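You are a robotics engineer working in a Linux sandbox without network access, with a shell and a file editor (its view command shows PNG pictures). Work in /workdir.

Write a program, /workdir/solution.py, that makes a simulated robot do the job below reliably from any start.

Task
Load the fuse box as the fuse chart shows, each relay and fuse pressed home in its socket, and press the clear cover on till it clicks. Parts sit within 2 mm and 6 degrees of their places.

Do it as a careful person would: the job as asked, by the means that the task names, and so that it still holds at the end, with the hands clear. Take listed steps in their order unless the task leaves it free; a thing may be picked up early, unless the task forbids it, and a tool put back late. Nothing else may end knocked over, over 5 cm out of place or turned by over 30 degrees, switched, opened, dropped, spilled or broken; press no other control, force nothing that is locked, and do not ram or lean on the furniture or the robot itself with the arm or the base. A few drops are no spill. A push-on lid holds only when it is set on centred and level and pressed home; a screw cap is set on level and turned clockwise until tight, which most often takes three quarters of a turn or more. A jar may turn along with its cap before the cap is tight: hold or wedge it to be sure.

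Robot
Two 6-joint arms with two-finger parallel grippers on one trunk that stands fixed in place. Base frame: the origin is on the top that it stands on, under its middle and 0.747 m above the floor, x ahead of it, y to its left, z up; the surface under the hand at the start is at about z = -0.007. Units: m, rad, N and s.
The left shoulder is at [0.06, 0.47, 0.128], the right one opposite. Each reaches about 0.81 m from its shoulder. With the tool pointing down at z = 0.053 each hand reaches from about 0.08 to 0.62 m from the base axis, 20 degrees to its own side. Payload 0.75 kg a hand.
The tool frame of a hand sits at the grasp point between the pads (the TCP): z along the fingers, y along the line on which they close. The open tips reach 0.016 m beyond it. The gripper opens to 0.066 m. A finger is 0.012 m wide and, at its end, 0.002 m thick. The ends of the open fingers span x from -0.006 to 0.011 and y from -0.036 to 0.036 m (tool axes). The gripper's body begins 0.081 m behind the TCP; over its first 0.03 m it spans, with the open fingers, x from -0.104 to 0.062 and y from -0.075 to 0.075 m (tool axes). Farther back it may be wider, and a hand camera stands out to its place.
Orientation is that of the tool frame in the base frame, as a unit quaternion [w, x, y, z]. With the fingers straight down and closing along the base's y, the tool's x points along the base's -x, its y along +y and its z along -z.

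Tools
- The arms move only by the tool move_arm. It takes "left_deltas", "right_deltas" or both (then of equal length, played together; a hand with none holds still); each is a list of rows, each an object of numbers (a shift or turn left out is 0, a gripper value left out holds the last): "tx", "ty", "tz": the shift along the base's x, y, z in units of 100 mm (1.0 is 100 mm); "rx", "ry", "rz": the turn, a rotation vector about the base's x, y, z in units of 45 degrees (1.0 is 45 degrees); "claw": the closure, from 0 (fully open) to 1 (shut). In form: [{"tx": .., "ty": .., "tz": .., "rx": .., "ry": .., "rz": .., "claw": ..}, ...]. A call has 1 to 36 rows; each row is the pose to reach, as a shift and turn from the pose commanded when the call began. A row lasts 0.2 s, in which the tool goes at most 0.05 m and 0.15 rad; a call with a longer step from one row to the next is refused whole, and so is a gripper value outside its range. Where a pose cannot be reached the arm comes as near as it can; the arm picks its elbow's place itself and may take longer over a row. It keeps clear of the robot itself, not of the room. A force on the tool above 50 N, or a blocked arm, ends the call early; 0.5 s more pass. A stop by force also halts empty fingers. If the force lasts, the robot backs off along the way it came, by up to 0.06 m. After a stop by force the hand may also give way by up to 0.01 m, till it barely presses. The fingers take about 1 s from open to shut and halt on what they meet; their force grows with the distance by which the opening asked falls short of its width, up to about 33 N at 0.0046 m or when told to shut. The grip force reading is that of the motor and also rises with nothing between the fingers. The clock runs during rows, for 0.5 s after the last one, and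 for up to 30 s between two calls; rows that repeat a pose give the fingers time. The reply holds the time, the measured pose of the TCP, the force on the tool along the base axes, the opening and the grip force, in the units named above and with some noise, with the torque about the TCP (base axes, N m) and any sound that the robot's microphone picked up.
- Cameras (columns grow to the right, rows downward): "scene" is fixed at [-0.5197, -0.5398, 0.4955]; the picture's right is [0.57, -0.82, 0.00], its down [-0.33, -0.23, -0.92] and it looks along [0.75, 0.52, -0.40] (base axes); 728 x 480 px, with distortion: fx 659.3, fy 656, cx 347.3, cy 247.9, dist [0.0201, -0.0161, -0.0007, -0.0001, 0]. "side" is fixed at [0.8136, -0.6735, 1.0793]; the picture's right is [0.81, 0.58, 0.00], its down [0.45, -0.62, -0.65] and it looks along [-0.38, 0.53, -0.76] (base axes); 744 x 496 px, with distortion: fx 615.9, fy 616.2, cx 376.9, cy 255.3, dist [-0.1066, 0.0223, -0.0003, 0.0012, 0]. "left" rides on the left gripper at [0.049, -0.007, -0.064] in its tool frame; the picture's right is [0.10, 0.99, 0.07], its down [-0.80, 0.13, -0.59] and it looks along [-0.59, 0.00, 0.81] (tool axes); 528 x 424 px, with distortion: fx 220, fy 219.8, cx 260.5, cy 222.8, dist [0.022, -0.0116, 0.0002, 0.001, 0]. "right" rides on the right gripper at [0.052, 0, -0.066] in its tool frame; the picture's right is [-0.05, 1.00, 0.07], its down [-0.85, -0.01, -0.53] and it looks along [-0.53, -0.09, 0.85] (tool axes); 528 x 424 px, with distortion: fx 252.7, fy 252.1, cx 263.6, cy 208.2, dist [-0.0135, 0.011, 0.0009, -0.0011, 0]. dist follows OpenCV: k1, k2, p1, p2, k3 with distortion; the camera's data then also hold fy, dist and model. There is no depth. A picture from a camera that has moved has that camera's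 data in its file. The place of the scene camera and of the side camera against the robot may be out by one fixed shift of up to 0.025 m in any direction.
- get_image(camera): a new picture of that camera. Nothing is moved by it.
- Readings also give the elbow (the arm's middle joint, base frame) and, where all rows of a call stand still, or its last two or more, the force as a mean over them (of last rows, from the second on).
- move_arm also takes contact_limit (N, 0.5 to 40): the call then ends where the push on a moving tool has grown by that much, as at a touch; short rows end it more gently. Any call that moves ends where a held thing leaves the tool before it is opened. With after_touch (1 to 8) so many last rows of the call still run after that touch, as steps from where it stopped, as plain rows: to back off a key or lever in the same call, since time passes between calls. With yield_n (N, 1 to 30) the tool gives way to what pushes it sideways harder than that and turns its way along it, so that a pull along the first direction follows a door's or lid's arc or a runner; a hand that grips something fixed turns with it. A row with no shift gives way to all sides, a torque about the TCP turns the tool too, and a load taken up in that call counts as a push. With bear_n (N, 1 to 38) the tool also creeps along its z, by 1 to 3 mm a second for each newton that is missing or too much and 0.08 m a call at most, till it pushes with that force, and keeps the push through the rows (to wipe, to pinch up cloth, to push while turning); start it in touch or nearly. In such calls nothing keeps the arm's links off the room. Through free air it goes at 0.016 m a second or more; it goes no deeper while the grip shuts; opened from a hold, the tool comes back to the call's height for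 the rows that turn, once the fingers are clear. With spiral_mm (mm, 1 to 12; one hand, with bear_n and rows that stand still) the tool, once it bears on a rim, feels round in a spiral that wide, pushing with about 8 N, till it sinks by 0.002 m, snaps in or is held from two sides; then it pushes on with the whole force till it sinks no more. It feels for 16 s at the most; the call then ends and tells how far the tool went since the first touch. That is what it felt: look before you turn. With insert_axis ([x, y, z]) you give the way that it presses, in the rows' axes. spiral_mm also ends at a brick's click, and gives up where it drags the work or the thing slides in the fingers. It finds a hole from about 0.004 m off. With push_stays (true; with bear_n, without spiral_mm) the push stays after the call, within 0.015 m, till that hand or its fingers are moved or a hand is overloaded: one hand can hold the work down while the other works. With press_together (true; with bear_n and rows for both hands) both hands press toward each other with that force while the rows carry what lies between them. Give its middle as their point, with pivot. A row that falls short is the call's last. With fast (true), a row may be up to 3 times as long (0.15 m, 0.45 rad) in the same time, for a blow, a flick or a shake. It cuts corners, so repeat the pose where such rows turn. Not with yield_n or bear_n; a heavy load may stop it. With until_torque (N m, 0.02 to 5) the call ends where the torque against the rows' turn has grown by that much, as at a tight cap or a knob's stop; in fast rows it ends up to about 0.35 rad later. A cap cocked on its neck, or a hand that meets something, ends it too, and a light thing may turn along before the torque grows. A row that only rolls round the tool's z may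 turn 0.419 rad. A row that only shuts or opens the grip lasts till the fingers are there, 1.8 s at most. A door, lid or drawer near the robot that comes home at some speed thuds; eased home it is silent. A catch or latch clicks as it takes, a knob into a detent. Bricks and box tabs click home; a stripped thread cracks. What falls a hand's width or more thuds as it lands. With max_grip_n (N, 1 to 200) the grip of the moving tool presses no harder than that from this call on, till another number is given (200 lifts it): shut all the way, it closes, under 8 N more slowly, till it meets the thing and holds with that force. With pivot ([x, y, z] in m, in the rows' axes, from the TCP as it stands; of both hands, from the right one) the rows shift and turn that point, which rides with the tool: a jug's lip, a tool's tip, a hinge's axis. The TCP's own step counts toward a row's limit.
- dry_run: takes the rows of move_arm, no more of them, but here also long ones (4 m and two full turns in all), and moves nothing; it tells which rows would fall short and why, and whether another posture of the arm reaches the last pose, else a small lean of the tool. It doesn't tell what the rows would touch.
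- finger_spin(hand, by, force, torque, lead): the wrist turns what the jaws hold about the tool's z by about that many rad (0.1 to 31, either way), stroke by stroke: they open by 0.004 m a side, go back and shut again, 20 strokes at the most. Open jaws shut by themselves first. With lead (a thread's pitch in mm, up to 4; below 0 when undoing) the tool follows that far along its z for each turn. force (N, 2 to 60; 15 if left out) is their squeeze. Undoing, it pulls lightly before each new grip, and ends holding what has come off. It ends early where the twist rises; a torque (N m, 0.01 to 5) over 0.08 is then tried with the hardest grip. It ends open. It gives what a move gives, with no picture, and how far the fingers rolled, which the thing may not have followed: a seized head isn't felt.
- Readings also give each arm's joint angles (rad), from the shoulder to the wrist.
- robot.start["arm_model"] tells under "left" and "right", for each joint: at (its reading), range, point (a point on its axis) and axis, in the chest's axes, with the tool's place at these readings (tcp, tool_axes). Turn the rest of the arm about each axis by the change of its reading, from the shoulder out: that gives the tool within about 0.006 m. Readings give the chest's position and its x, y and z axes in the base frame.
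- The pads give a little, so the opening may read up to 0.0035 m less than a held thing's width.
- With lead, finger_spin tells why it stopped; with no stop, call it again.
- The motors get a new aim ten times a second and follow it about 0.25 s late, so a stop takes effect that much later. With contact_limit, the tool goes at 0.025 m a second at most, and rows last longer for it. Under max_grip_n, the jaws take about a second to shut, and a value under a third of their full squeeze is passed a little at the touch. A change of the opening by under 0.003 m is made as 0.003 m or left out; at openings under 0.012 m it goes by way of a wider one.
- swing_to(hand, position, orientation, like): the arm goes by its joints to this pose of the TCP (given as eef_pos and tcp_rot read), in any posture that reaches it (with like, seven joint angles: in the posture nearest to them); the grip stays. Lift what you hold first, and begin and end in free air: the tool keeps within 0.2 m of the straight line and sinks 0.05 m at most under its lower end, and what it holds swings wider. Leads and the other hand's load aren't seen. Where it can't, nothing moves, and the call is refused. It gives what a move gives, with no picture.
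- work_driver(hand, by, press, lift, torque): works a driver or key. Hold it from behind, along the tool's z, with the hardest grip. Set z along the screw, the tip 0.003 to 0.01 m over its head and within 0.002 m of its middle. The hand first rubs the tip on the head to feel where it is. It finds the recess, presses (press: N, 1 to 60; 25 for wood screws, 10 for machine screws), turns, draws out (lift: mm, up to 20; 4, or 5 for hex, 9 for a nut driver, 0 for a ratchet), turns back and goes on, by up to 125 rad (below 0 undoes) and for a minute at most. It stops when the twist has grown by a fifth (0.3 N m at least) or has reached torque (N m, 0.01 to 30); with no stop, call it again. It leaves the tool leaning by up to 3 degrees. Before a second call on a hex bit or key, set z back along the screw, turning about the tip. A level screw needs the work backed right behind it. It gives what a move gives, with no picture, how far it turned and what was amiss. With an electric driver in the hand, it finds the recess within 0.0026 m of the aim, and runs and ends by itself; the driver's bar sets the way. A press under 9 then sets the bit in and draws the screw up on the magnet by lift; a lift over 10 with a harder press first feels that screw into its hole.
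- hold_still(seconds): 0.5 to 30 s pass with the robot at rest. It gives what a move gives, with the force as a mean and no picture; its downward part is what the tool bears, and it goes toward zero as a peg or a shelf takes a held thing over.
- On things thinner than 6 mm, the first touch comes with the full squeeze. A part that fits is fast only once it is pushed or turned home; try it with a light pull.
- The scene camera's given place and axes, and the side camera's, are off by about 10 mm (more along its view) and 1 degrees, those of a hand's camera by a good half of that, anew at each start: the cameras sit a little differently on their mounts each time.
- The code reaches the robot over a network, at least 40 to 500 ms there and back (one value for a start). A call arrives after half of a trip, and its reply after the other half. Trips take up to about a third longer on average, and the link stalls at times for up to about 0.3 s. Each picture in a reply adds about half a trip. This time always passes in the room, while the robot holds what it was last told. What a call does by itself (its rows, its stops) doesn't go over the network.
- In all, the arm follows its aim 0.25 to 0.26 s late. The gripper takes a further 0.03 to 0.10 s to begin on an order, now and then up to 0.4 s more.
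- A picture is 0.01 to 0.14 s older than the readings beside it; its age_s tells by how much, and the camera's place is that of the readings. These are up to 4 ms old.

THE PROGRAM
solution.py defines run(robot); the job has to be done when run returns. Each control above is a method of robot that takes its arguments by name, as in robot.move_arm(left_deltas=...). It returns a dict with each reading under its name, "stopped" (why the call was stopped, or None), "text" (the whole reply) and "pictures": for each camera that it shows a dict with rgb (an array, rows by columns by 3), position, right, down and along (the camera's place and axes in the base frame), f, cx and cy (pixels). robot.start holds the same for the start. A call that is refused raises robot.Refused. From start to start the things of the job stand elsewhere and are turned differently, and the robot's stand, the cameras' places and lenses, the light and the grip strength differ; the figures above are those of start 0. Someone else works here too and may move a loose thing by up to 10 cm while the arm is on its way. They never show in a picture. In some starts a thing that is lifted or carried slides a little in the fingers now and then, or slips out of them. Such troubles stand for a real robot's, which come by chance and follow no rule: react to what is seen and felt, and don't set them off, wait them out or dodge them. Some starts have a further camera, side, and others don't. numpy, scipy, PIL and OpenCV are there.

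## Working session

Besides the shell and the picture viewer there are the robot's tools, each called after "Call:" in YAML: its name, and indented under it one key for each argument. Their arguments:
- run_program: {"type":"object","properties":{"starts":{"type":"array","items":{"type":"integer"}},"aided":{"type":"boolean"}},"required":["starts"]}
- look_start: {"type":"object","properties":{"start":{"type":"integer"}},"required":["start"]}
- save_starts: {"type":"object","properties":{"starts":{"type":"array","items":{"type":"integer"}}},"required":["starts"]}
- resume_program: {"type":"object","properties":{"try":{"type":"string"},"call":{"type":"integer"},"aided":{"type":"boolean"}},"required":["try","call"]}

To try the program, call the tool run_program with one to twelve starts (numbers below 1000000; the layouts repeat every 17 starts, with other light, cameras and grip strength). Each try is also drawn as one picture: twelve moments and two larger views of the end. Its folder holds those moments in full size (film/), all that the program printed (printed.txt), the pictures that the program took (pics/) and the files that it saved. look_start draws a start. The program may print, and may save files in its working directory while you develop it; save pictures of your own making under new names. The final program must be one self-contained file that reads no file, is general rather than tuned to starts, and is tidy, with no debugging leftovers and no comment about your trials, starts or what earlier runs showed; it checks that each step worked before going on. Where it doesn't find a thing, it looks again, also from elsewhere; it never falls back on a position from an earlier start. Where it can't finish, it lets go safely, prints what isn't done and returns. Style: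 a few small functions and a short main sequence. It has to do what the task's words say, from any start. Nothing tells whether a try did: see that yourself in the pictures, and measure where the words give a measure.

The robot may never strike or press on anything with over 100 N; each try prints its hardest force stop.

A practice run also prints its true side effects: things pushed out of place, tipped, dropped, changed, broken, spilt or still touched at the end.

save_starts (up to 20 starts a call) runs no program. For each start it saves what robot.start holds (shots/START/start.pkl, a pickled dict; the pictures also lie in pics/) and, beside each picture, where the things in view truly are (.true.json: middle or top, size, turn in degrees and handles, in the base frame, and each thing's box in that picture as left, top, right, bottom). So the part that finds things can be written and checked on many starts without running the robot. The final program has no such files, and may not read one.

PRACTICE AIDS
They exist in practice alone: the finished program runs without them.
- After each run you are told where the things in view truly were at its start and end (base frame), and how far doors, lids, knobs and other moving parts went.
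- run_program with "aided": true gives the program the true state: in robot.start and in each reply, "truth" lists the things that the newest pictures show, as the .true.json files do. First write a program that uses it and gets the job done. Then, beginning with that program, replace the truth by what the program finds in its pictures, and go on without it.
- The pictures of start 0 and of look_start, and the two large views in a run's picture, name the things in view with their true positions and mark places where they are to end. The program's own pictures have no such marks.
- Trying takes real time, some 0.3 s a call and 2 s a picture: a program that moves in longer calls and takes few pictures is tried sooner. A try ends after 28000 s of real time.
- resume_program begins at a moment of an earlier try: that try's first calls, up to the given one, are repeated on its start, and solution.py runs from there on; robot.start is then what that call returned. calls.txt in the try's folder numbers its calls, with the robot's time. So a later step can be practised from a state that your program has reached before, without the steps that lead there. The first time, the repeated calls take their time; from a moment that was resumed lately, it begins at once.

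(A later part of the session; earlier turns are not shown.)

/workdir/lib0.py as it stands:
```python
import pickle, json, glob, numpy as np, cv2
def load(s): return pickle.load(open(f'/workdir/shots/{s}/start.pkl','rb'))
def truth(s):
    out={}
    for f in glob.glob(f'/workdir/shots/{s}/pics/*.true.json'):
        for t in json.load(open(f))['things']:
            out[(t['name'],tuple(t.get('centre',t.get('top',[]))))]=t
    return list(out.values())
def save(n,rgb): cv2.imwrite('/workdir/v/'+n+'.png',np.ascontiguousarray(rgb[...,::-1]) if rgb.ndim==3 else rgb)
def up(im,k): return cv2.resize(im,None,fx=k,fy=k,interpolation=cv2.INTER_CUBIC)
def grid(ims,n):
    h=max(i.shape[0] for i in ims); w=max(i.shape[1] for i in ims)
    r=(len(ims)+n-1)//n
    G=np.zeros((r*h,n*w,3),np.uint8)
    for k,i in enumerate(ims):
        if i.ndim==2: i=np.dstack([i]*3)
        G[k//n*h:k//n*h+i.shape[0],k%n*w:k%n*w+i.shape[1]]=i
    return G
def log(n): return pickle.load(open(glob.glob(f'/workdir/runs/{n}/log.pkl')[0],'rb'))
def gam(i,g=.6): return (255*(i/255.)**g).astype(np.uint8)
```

Call:
run_program:
  starts: [2,8,11]
  aided: true

```text
start 2: the program crashed; ended at 399 s after 335 calls; force stops 0; side effects: fb micro1 is still touched; picture: runs/016_start2/film.png
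truly, at the start (base frame, m): fuse box middle [0.304, 0.022, 0.016], turned -86.0 degrees; power relay middle [0.454, 0.32, 0.006], turned 6.0 degrees; micro relay middle [0.313, 0.425, 0.003], turned -100.0 degrees; power relay middle [0.272, 0.321, 0.015], turned 155.0 degrees; micro relay middle [0.403, 0.44, 0.003], turned 27.0 degrees; power relay middle [0.43, 0.098, 0.006], turned -96.0 degrees; large blade fuse middle [0.442, 0.032, 0.0], turned 70.0 degrees; large blade fuse middle [0.238, 0.2, 0.0], turned 68.0 degrees; large blade fuse middle [0.532, 0.304, 0.0], turned 135.0 degrees; large blade fuse middle [0.215, 0.267, 0.0], turned 109.0 degrees; large blade fuse middle [0.525, 0.053, 0.0], turned -121.0 degrees; small blade fuse middle [0.127, -0.29, -0.002], turned 41.0 degrees; small blade fuse middle [0.172, -0.152, -0.002], turned -128.0 degrees; small blade fuse middle [0.47, -0.036, -0.002], turned 152.0 degrees; small blade fuse middle [0.519, 0.107, -0.002], turned -75.0 degrees; small blade fuse middle [0.166, 0.063, -0.002], turned -89.0 degrees
truly, at the end (base frame, m): fuse box middle [0.304, 0.023, 0.016], turned -86.0 degrees; power relay middle [0.34, 0.1, 0.044], turned -85.0 degrees; micro relay middle [0.23, 0.43, 0.006], turned -1.0 degrees; power relay middle [0.272, 0.321, 0.015], turned 155.0 degrees; micro relay middle [0.403, 0.44, 0.003], turned 27.0 degrees; power relay middle [0.43, 0.098, 0.006], turned -96.0 degrees; large blade fuse middle [0.442, 0.032, 0.0], turned 70.0 degrees; large blade fuse middle [0.238, 0.2, 0.0], turned 68.0 degrees; large blade fuse middle [0.532, 0.304, 0.0], turned 135.0 degrees; large blade fuse middle [0.215, 0.267, 0.0], turned 109.0 degrees; large blade fuse middle [0.525, 0.053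, 0.0], turned -121.0 degrees; small blade fuse middle [0.127, -0.29, -0.002], turned 41.0 degrees; small blade fuse middle [0.172, -0.152, -0.002], turned -128.0 degrees; small blade fuse middle [0.47, -0.036, -0.002], turned 152.0 degrees; small blade fuse middle [0.519, 0.107, -0.002], turned -75.0 degrees; small blade fuse middle [0.166, 0.063, -0.002], turned -89.0 degrees
calibration rms 0.2 20
roll [ 0.2  0.7 -0.7] 3.3
roll [ 0.2  0.1 -0.5] 2.8
0 True
Traceback (most recent call last):
  File "/workdir/core.py", line 1284, in load
    set_down(bench, arm)
    ~~~~~~~~^^^^^^^^^^^^
  File "/workdir/core.py", line 1233, in set_down
    arm.glide(raised(T, -MM))
    ~~~~~~~~~^^^^^^^^^^^^^^^^
  File "/workdir/core.py", line 205, in glide
    self.play(goals + [goals[-1] - push * jacobian(self.side, path[-1], 0.012 * Z)[2] / STIFFNESS], pace)
    ~~~~~~~~~^^^^^^^^^^^^^^^^^^^^^^^^^^^^^^^^^^^^^^^^^^^^^^^^^^^^^^^^^^^^^^^^^^^^^^^^^^^^^^^^^^^^^^^^^^^^
  File "/workdir/core.py", line 192, in play
    raise Trouble(f"the {self.name} arm stopped: {why}")
core.Trouble: the left arm stopped: out of reach

During handling of the above exception, another exception occurred:

Traceback (most recent call last):
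  File "solution.py", line 7, in run
    load(b,b.parts[i]); keep(b); print(i,b.parts[i].seated)
    ~~~~^^^^^^^^^^^^^^
  File "/workdir/core.py", line 1295, in load
    set_down(bench, arm)
    ~~~~~~~~^^^^^^^^^^^^
  File "/workdir/core.py", line 1233, in set_down
    arm.glide(raised(T, -MM))
    ~~~~~~~~~^^^^^^^^^^^^^^^^
  File "/workdir/core.py", line 205, in glide
    self.play(goals + [goals[-1] - push * jacobian(self.side, path[-1], 0.012 * Z)[2] / STIFFNESS], pace)
    ~~~~~~~~~^^^^^^^^^^^^^^^^^^^^^^^^^^^^^^^^^^^^^^^^^^^^^^^^^^^^^^^^^^^^^^^^^^^^^^^^^^^^^^^^^^^^^^^^^^^^
  File "/workdir/core.py", line 192, in play
    raise Trouble(f"the {self.name} arm stopped: {why}")
core.Trouble: the left arm stopped: out of reach

start 8: the program ran to its end; ended at 713 s after 584 calls; force stops 0; side effects: none; picture: runs/016_start8/film.png
truly, at the start (base frame, m): fuse box middle [0.309, 0.024, 0.02], turned -93.0 degrees; power relay middle [0.458, 0.352, 0.009], turned 20.0 degrees; micro relay middle [0.335, 0.194, 0.016], turned 93.0 degrees; power relay middle [0.482, 0.142, 0.009], turned -82.0 degrees; micro relay middle [0.412, 0.125, 0.005], turned -144.0 degrees; power relay middle [0.479, -0.083, 0.009], turned -167.0 degrees; large blade fuse middle [0.236, 0.212, 0.012], turned 144.0 degrees; large blade fuse middle [0.135, 0.214, 0.002], turned 118.0 degrees; large blade fuse middle [0.465, 0.224, 0.002], turned 176.0 degrees; large blade fuse middle [0.415, 0.472, 0.002], turned 119.0 degrees; large blade fuse middle [0.456, 0.0, 0.002], turned 123.0 degrees; small blade fuse middle [0.164, -0.296, 0.0], turned 21.0 degrees; small blade fuse middle [0.447, -0.147, 0.0], turned 122.0 degrees; small blade fuse middle [0.403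, 0.009, 0.0], turned -118.0 degrees; small blade fuse middle [0.429, -0.08, 0.0], turned -47.0 degrees; small blade fuse middle [0.217, -0.125, 0.006], turned 41.0 degrees
truly, at the end (base frame, m): fuse box middle [0.312, 0.032, 0.02], turned -93.0 degrees; power relay middle [0.364, 0.113, 0.052], turned 87.0 degrees; micro relay middle [0.334, 0.194, 0.016], turned 93.0 degrees; power relay middle [0.482, 0.142, 0.009], turned -82.0 degrees; micro relay middle [0.362, 0.071, 0.052], turned 87.0 degrees; power relay middle [0.479, -0.083, 0.009], turned -167.0 degrees; large blade fuse middle [0.317, 0.116, 0.049], turned 87.0 degrees; large blade fuse middle [0.135, 0.214, 0.002], turned 118.0 degrees; large blade fuse middle [0.465, 0.224, 0.002], turned 176.0 degrees; large blade fuse middle [0.415, 0.472, 0.002], turned 119.0 degrees; large blade fuse middle [0.456, 0.0, 0.002], turned 123.0 degrees; small blade fuse middle [0.164, -0.296, 0.0], turned 21.0 degrees; small blade fuse middle [0.447, -0.147, 0.0], turned 122.0 degrees; small blade fuse middle [0.403, 0.009, 0.0], turned -118.0 degrees; small blade fuse middle [0.429, -0.08, 0.0], turned -47.0 degrees; small blade fuse middle [0.216, -0.125, 0.005], turned 42.0 degrees
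calibration rms 0.18 21
roll [ 0.5 -0.3 -0.7] -0.4
roll [-0.1  0.3 -1.7] -1.7
0 True
1 True
5 True
10 True

start 11: the program crashed; ended at 343 s after 313 calls; force stops 0; side effects: none; picture: runs/016_start11/film.png
truly, at the start (base frame, m): fuse box middle [0.383, -0.031, 0.021], turned 179.0 degrees; power relay middle [0.456, 0.389, 0.01], turned 147.0 degrees; micro relay middle [0.496, 0.197, 0.006], turned -154.0 degrees; power relay middle [0.206, 0.242, 0.01], turned 86.0 degrees; micro relay middle [0.371, 0.09, 0.006], turned -72.0 degrees; power relay middle [0.293, 0.458, 0.01], turned 170.0 degrees; large blade fuse middle [0.434, 0.114, 0.003], turned -150.0 degrees; large blade fuse middle [0.407, 0.19, 0.013], turned 85.0 degrees; large blade fuse middle [0.282, 0.143, 0.003], turned -143.0 degrees; large blade fuse middle [0.504, 0.083, 0.003], turned -94.0 degrees; large blade fuse middle [0.174, 0.1, 0.003], turned -31.0 degrees; small blade fuse middle [0.093, -0.227, 0.001], turned -94.0 degrees; small blade fuse middle [0.521, -0.185, 0.001], turned 101.0 degrees; small blade fuse middle [0.238, -0.28, 0.011], turned 56.0 degrees; small blade fuse middle [0.207, -0.031, 0.001], turned 66.0 degrees; small blade fuse middle [0.285, -0.414, 0.001], turned 31.0 degrees
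truly, at the end (base frame, m): fuse box middle [0.383, -0.028, 0.021], turned 179.0 degrees; power relay middle [0.462, -0.074, 0.051], turned -1.0 degrees; micro relay middle [0.496, 0.197, 0.006], turned -154.0 degrees; power relay middle [0.206, 0.242, 0.01], turned 86.0 degrees; micro relay middle [0.422, -0.074, 0.05], turned -1.0 degrees; power relay middle [0.293, 0.458, 0.01], turned 170.0 degrees; large blade fuse middle [0.382, 0.128, 0.003], turned -150.0 degrees; large blade fuse middle [0.407, 0.19, 0.013], turned 85.0 degrees; large blade fuse middle [0.282, 0.143, 0.003], turned -143.0 degrees; large blade fuse middle [0.504, 0.083, 0.003], turned -94.0 degrees; large blade fuse middle [0.174, 0.1, 0.003], turned -31.0 degrees; small blade fuse middle [0.093, -0.227, 0.001], turned -94.0 degrees; small blade fuse middle [0.521, -0.185, 0.001], turned 101.0 degrees; small blade fuse middle [0.238, -0.28, 0.011], turned 56.0 degrees; small blade fuse middle [0.207, -0.031, 0.001], turned 66.0 degrees; small blade fuse middle [0.285, -0.414, 0.001], turned 31.0 degrees
calibration rms 0.19 25
roll [ 0.2  0.  -1.1] 0.6
roll [-0.4  0.4  0. ] -1.8
0 True
1 True
Traceback (most recent call last):
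  File "solution.py", line 7, in run
    load(b,b.parts[i]); keep(b); print(i,b.parts[i].seated)
    ~~~~^^^^^^^^^^^^^^
  File "/workdir/core.py", line 1277, in load
    log(part.name, bench.arms[0].robot.last['time'], 'call', bench.arms[0].robot.n)  # DEV
                   ~~~~~~~~~~~~~~~~~~~~~~~~^^^^^^^^
KeyError: 'time'
```

```bash
cd /workdir && wc -l core.py src/*; for s in 2 11; do echo == $s; grep -v spare runs/016_start$s/log.txt | cut -c1-200; done
```

```text
  1298 core.py
   111 src/a_geometry.py
   176 src/b_arm.py
   158 src/c_box.py
   112 src/d_room.py
   215 src/e_parts.py
   207 src/f_bench.py
   105 src/g_plan.py
   214 src/h_do.py
  2596 total
== 2
box [2.3 2.  0. ] -1.58 0.81 2510
black power relay 247.7 call 238
  grip left axis 0 cost -0.17 -0.25 lean 36.82 B 11.0
  examine 0.73 [-0.  -0.1  0. ] [-0.1 99.9 -3.7] z 0.86
  grip left axis 0 cost -1.18 -0.25 lean 37.14 B 11.0
  hover 0.63 0.45 [-0.8 -0.2 -0.4] [ 0.4  0.3 -0.8]
  down [ 0.1 -0.2 -0. ] [ 7.  -5.2 -1.4]
  width 25.3 26.46 32.1
  hold 0.45 [ 0.   0.  -0.4] [-0.4  0.   0. ]
  hold 0.62 [-0.2 -1.  -1.6] [-0.5 -0.2 -0.1]
box [-0.5  0.1  0.3] 0.21 0.75 390
  hold 0.53 [-0.2  0.2  0.3] [ 1.1 -0.2  0.1]
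box [0.2 0.2 0.6] 0.04 0.68 789
  over [-0.   0.1  2.5]
  push 0 [ 1.  -0.   6.7] 10.4 [-6.7  6.   6.6] 
  push 10 [1.5 0.1 3.1] 10.4 [ 1.1 -0.9 13.8] 
  push 20 [ 0.7 -0.5 -2. ] 10.4 [-2.8  0.9 21.9] snap
grey micro relay 348.9 call 292
  grip left axis 0 cost 2.25 -0.3 lean 0.28 B 11.0
  examine 0.86 [-0.   0.3  0.4] [  0.4 100.   -1.5] z 0.88
  grip left axis 0 cost 1.25 -0.3 lean 0.88 B 11.0
  hover 0.76 0.61 [-0.3  0.3 -0.2] [-0.5  0.7  0.6]
  down [ 0.3 -0.   0.5] [ 6.  -1.8 -2.2]
  width 20.5 21.74 31.6
  hold 0.63 [-0.6 -0.4 -0.5] [-0.7 -0.   0.1]
dry 6 left hand would fall short: row 6 (row 6: the arm would meet the robot's body; short by 0.006 m and 0.0 rad; no clear posture reaches the last pose fr
  rest [220.6 431.   13.9]
stop ["left hand out of reach, approached as far as the arm can: row 5 (row 5: the arm would meet the robot's body; short by 0.005 m and 0.0 rad)"]
  TROUBLE the left arm stopped: out of reach
  rest [220.6 431.   13.9]
stop ["left hand out of reach, approached as far as the arm can: row 4 (row 4: the arm would meet the robot's body; short by 0.005 m and 0.0 rad)"]
== 11
box [ 3.   2.1 -0.2] 1.56 0.79 2483
black power relay 130.2 call 152
  grip left axis 0 cost 1.13 1.07 lean 35.71 B 11.0
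  examine 0.8 [ 0.3 -0.2 -0.9] [  1.4 100.   -2.3] z -2.03
  grip left axis 0 cost 0.22 1.07 lean 36.35 B 11.0
  hover 0.58 0.56 [-0.3 -0.   0.4] [-0.6 -0.  -0.4]
  down [ 0.  -0.4  0. ] [ 1.  -0.6 -4.3]
  width 27.4 28.56 32.7
  hold 0.66 [0.  0.2 0.5] [-1.9 -0.  -0.1]
  hold 0.67 [-0.2 -0.4 -1.5] [ 1.6 -0.2  0.1]
box [-0.3  0.7 -0.3] -0.14 0.74 126
  hold 0.69 [ 0.   0.1 -0.4] [ 0.3 -0.   0. ]
box [-0.6 -0.2  1.2] 0.03 0.69 243
  over [0.6 0.5 3.3]
  push 0 [0.8 2.  9.5] 11.22 [-4.2  5.3  4.5] 
  push 10 [-0.   1.3  3.9] 11.22 [-4.5  1.5 11.7] 
  push 20 [0.4 0.6 2.1] 11.22 [ 5.1 -6.  20.6] 
  push 30 [ 0.6 -0.1 -1.8] 11.22 [ 1.6 -3.9 24.6] snap
grey micro relay 220.6 call 189
  grip left axis 0 cost 0.08 -0.25 lean 36.28 B 11.0
  examine 0.77 [-0.1  0.2 -1.3] [ -1.9 100.   -0.8] z -0.41
  grip left axis 0 cost -1.01 -0.25 lean 35.45 B 11.0
  hover 0.61 0.16 [ 0.4 -0.  -0.3] [ 0.1  0.6 -0.5]
  down [ 0.4 -0.3  0.8] [-1.6  3.6  3.1]
  width 22.2 23.46 32.7
  hold 0.42 [ 0.1 -0.4 -0.4] [-1.7  0.2  0. ]
  hold 0.54 [-0.1  1.1  1.9] [ 0.2 -0.1 -0.1]
box [-0.2  1.2  0.2] 0.31 0.71 132
  hold 0.5 [-0.1 -0.4  1.1] [-2.4 -0.1 -0.1]
box [-0.5  0.1  0.8] -0.02 0.58 272
  over [ 0.  -0.2  1.7]
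  push 0 [-1.2  1.8 11.3] 11.22 [-0.9  0.2  7. ] 
  push 10 [-0.7  1.7  6.9] 11.22 [ 0.1 -0.6 13.5] 
  push 20 [-0.7  1.6  6.3] 11.22 [ 0.2 -3.5 19.4] 
  push 30 [ 0.4 -1.4  0.5] 11.22 [ 8.4 -9.4 25.9] snap
orange large fuse 279.1 call 234
  grip left axis 0 cost -0.02 -0.25 lean 34.83 B 11.0
  examine -0.16 [-26.2   8.   13. ] [-99.6  -7.3  -5.8] z 11.96
  TROUBLE the orange large fuse is not where it was seen
orange large fuse 291.1 call 244
box [ 2.9  0.7 -0.2] 2.16 0.77 2058
```

```bash
cd /workdir && grep -v spare runs/016_start8/log.txt | cut -c1-160; cat > sv.py <<'E'
"sv.py run glob cols [zoom] [slice]: contact sheet of snaps"
import sys,glob,cv2,numpy as np
from lib0 import save,grid,up
fs=sorted(f for g in sys.argv[2].split(',') for f in glob.glob('/workdir/runs/%s/snaps/%s.jpg'%(sys.argv[1],g)))
if len(sys.argv)>5: a,b=map(int,sys.argv[5].split(':')); fs=[f for f in fs if a<=int(f.split('/')[-1][:4])<=b]
k=float(sys.argv[4]) if len(sys.argv)>4 else 1
print(len(fs)); save('p',grid([cv2.resize(cv2.imread(f)[...,::-1],(int(320*k),)*2,interpolation=cv2.INTER_AREA) for f in fs],int(sys.argv[3])))
E
python sv.py 016_start8 '*hold*' 6 0.8
```

```text
box [-1.6 -2.8 -0.1] 0.65 0.76 2377
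black power relay 167.1 call 180
  grip left axis 0 cost -0.17 -0.25 lean 36.48 B 11.0
  examine 0.79 [-0.3 -0.8 -0.5] [ -0.5 100.   -2.6] z 1.08
  grip left axis 0 cost -1.17 -0.25 lean 36.46 B 11.0
  hover 0.52 0.13 [-0.3  0.7 -0.7] [-0.6 -0.1 -2.1]
  down [ 0.2 -0.1 -0. ] [-1.5  0.7 -4.1]
  width 29.0 30.24 33.3
  hold 0.5 [0.2 0.  1. ] [-1.7  0.2 -0.1]
  hold 0.4 [0.1 1.1 1.4] [11.9  0.2  0.1]
box [-0.9  0.3  0.4] -0.18 0.57 95
  hold 0.56 [-0.  -0.7 -0.3] [-1.   0.1  0.1]
box [0.1 0.  0.7] 0.03 0.56 159
  over [-0.4  0.1  2.8]
  push 0 [ 2.6  2.  12.5] 11.88 [-3.6  7.4 10.5] 
  push 10 [ 2.8  2.2 12.5] 11.88 [-4.4  6.5 24.4] 
  hold 0.62 [0.  1.8 0.7] [ 3.8 -0.  -0. ]
box [0.4 0.1 0. ] 0.27 0.5 52
  over [0.9 0.8 4. ]
  push 0 [0.5 3.9 9. ] 11.88 [-3.4  7.   7.7] 
  push 10 [0.6 3.9 8.9] 11.88 [ 2.2  2.6 18.6] 
  push 20 [0.5 4.  8.8] 11.88 [ 2.6 -6.6 28.5] 
  push 30 [0.6 4.  8.6] 11.88 [ 0.9 -2.5 37.8] 
  hold 0.53 [-0.   0.1 -0.1] [ 1.4 -0.   0.1]
box [-2.7  1.4  0.3] 0.96 0.55 52
  over [-0.3 -1.3  1.3]
  push 0 [ 3.6  1.1 13.1] 11.88 [-4.8  6.9 11.3] 
  push 10 [ 3.7  1.6 12.9] 11.88 [-1.4  2.5 26.1] 
  hold 0.52 [0.  0.  0.1] [ 0. -0.  0.]
box [-0.8 -0.1 -0.6] -0.38 0.6 62
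  over [-0.5  2.1  1.8]
  push 0 [0.8 3.  9.8] 11.88 [-1.9  1.9 17.1] 
  push 10 [0.8 3.  9.7] 11.88 [-4.1 12.7 27.8] 
  push 20 [0.9 3.  9.6] 11.88 [-0.8  3.6 32.1] 
  push 30 [0.9 3.  9.4] 11.88 [-0.5  2.  41.9] 
  hold 0.48 [0.  0.2 0. ] [ 1.  -0.2 -0.3]
box [-2.8  1.3  0.3] 0.81 0.47 50
  over [ 0.2 -1.9  2.3]
  push 0 [ 2.2  0.  13.1] 11.88 [-3.3  8.1 18.3] 
  push 10 [ 2.3  0.  13.2] 11.88 [-1.2  3.2 27.1] 
  TROUBLE the black power relay did not go into its socket
  rest [151.9  90.3  19.6]
black power relay 326.7 call 278
  grip left axis 0 cost -0.25 -0.25 lean 35.52 B 11.0
  examine 0.8 [ 0.  -0.7 -5.3] [ -2.5 100.   -1.7] z 0.78
  grip left axis 0 cost -1.17 -0.25 lean 36.0 B 11.0
  hover 0.52 0.57 [ 0.1  0.1 -0.5] [ 0.   0.4 -1.1]
  down [-0.3  0.  -0.5] [ 0.5  0.2 -5.2]
  width 29.0 30.24 33.2
  hold 0.62 [ 0.2  0.4 -0.1] [-1.4  0.4  0.1]
  hold 0.61 [ 0.1 -1.2  0.1] [1.8 0.  0.1]
box [-0.2 -0.5  0.9] -0.23 0.71 85
  hold 0.58 [ 0.   0.3 -0.1] [ 0.8 -0.  -0. ]
box [ 0.2 -0.   0.8] 0.09 0.62 150
  over [ 0.3 -0.2  3.3]
  push 0 [2.  1.8 9.4] 11.88 [-2.5  2.6 11.1] 
  push 10 [1.3 1.7 5.1] 11.88 [ 2.8  0.1 15.8] 
  push 20 [1.1 1.2 4.7] 11.88 [ 6.  -5.6 17.7] 
  push 30 [0.9 1.3 0. ] 11.88 [ 2.5  4.7 27.9] snap
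grey micro relay 384.2 call 326
  grip left axis 0 cost 2.81 -0.29 lean 14.44 B 11.0
  examine 0.87 [-0.7 -0.4 -0.3] [ -0.6 100.   -1.3] z 0.94
  grip left axis 0 cost 1.8 -0.28 lean 19.24 B 11.0
  hover 0.67 0.93 [ 0.3 -0.  -0.5] [-0.1 -0.1  0.6]
  down [-0.1 -0.7  0.4] [ 5. -8.  1.]
  width 23.5 24.84 33.3
  hold 0.59 [ 0.2 -0.7 -0.5] [-1.7 -0.2 -0.1]
  rest [485.2  74.6  14.3]
grey micro relay 421.5 call 356
  grip right axis 0 cost 0.32 -0.25 lean 34.88 B 11.0
  examine 0.51 [-0.6  0.1  0.7] [-3.8 99.9  0.9] z 1.27
  examine 0.51 [-0.6  0.2  0.5] [-3.9 99.9  1.4] z 1.11
  examine 0.52 [-0.5  0.1  0.4] [-4.5 99.9  1.9] z 1.13
  grip right axis 0 cost -0.56 -0.25 lean 34.02 B 11.0
  hover 0.43 0.24 [-0.5  0.2  0.1] [0.4 1.  2.1]
  down [-0.3 -1.1  0.2] [-4.5 -4.4  5.5]
  width 23.8 24.84 33.0
  hold 0.44 [-0.1  0.6  0. ] [ 0.8 -0.   0.3]
  hold 0.41 [-0.1  0.2  1.2] [-1.3 -0.1  0.1]
box [ 0.6 -1.6 -0.2] -0.08 0.63 140
  hold 0.5 [-0.1 -0.7 -0.1] [-1.5  0.   0.1]
box [ 0.3  0.1 -0. ] 0.02 0.57 202
  over [ 0.6  1.  -0.4]
  push 0 [-0.9  0.9 11.5] 11.88 [ -2.7 -11.4   6.1] 
  push 10 [-1.6  1.5  6.6] 11.88 [-0.1  3.4 16.3] 
  push 20 [-1.3  1.6  6.4] 11.88 [ 3.   4.4 17. ] 
  push 30 [-1.2  1.2  1. ] 11.88 [ 4.2  5.7 27.1] snap
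orange large fuse 493.9 call 415
  grip left axis 0 cost -0.37 -0.25 lean 35.19 B 11.0
  examine 0.89 [ 0.1  0.2 -0.2] [ -0.4 100.   -1.2] z 11.56
  grip left axis 0 cost -1.4 -0.25 lean 35.67 B 11.0
  hover 0.72 0.6 [-0.5 -0.3 -0.1] [ 0.5  0.3 -1.9]
  down [1.6 1.  0.3] [ 3.2  3.9 11.8]
  width 30.0 31.54 33.0
  hold 0.57 [0.1 0.3 0.6] [-0.5  0.1 -0.1]
  hold 0.56 [ 0.2 -0.3 -0.4] [0.5 0.2 0. ]
box [0.8 2.6 0.4] 0.06 0.77 216
  hold 0.59 [ 0.1  0.7 -0.1] [ 2.2 -0.1  0.1]
box [-0.   0.2  0.6] -0.01 0.65 407
  over [-0.5 -0.2  2.8]
  push 0 [ 0.8  1.3 11.9] 13.61 [-4.9  2.7 14.1] 
  push 10 [0.1 1.  4.4] 13.61 [-1.9  4.1 18.3] 
  push 20 [-0.3  1.   3.8] 13.61 [ 3.2 -4.8 13.3] 
  push 30 [-0.   0.6 -0.4] 13.61 [ 0.4  5.  27.5] snap
red small fuse 558.5 call 463
  grip right axis 0 cost 5.01 -0.26 lean 28.74 B 7.0
  examine 0.85 [-0.1  0.2 -0.1] [  2.3 100.    0.1] z 0.33
  grip right axis 0 cost 4.33 -0.26 lean 29.99 B 7.0
  hover 0.59 0.72 [ 0.1 -0.1  0. ] [-3.4  4.   1.4]
  down [-0.6  2.4  0.3] [-0.2  4.  13. ]
  width 19.2 20.63 33.5
  hold 0.61 [-0.1  0.7 -0.5] [-1.6  0.  -0. ]
  rest [ 159.9 -145.7   14.9]
red small fuse 601.3 call 490
  grip left axis 0 cost 0.21 -0.25 lean 35.35 B 11.0
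  examine 0.8 [ 0.2  0.5 -0.7] [ 0.8 99.9  4.3] z 1.32
  grip left axis 0 cost -0.79 -0.25 lean 32.55 B 11.0
  hover 0.49 0.65 [-0.  -0.1 -0.3] [ 0.2 -0.8  0.5]
  down [-0.3 -0.5  0.4] [-0.7 -2.   5.6]
  width 19.2 20.63 32.7
  hold 0.53 [ 0.1 -0.3 -0.8] [-0.1 -0.   0. ]
  hold 0.52 [0.1 0.1 0.3] [ 0.5 -0.   0. ]
box [ 1.1 -0.3  1. ] -0.36 0.62 304
  hold 0.48 [-0.   1.   1.6] [1. 0. 0.]
box [0.1 0.  0.8] -0.02 0.58 588
  over [-0.4  0.3  2.3]
  push 0 [ 1.2 -0.1  5.9] 7.02 [-3.4  2.4 10.5] 
  push 10 [ 1.2 -0.1  5.8] 7.02 [-3.7  0.3 21.1] 
  hold 0.51 [-0.1  1.5  2.5] [1.2 0.  0. ]
box [-0.7  2.3  2.2] -0.39 0.51 244
  over [-0.4  1.   3. ]
  push 0 [0.1 1.8 6.3] 7.02 [-3.5  3.8 12. ] 
  push 10 [0.1 1.7 6.2] 7.02 [-2.7  5.8 20.7] 
  hold 0.54 [0.  0.4 0.6] [ 0.2 -0.  -0. ]
box [0.3 2.4 2. ] -0.06 0.44 228
  over [-0.9 -1.8  1.1]
  push 0 [1.1 0.8 7.6] 7.02 [-4.1  2.7 13.5] 
  push 10 [1.3 0.8 7.5] 7.02 [-2.3  9.7 22.4] 
  hold 0.57 [0.  0.5 1. ] [-0.5  0.   0. ]
box [1.7 1.8 1. ] -0.44 0.49 227
  over [0.6 1.4 3.1]
  push 0 [1.9 3.9 9.6] 7.02 [-6.7  3.8 17.3] 
  push 10 [1.5 3.8 4.5] 7.02 [-0.7 -0.6 20.2] snap
24
```

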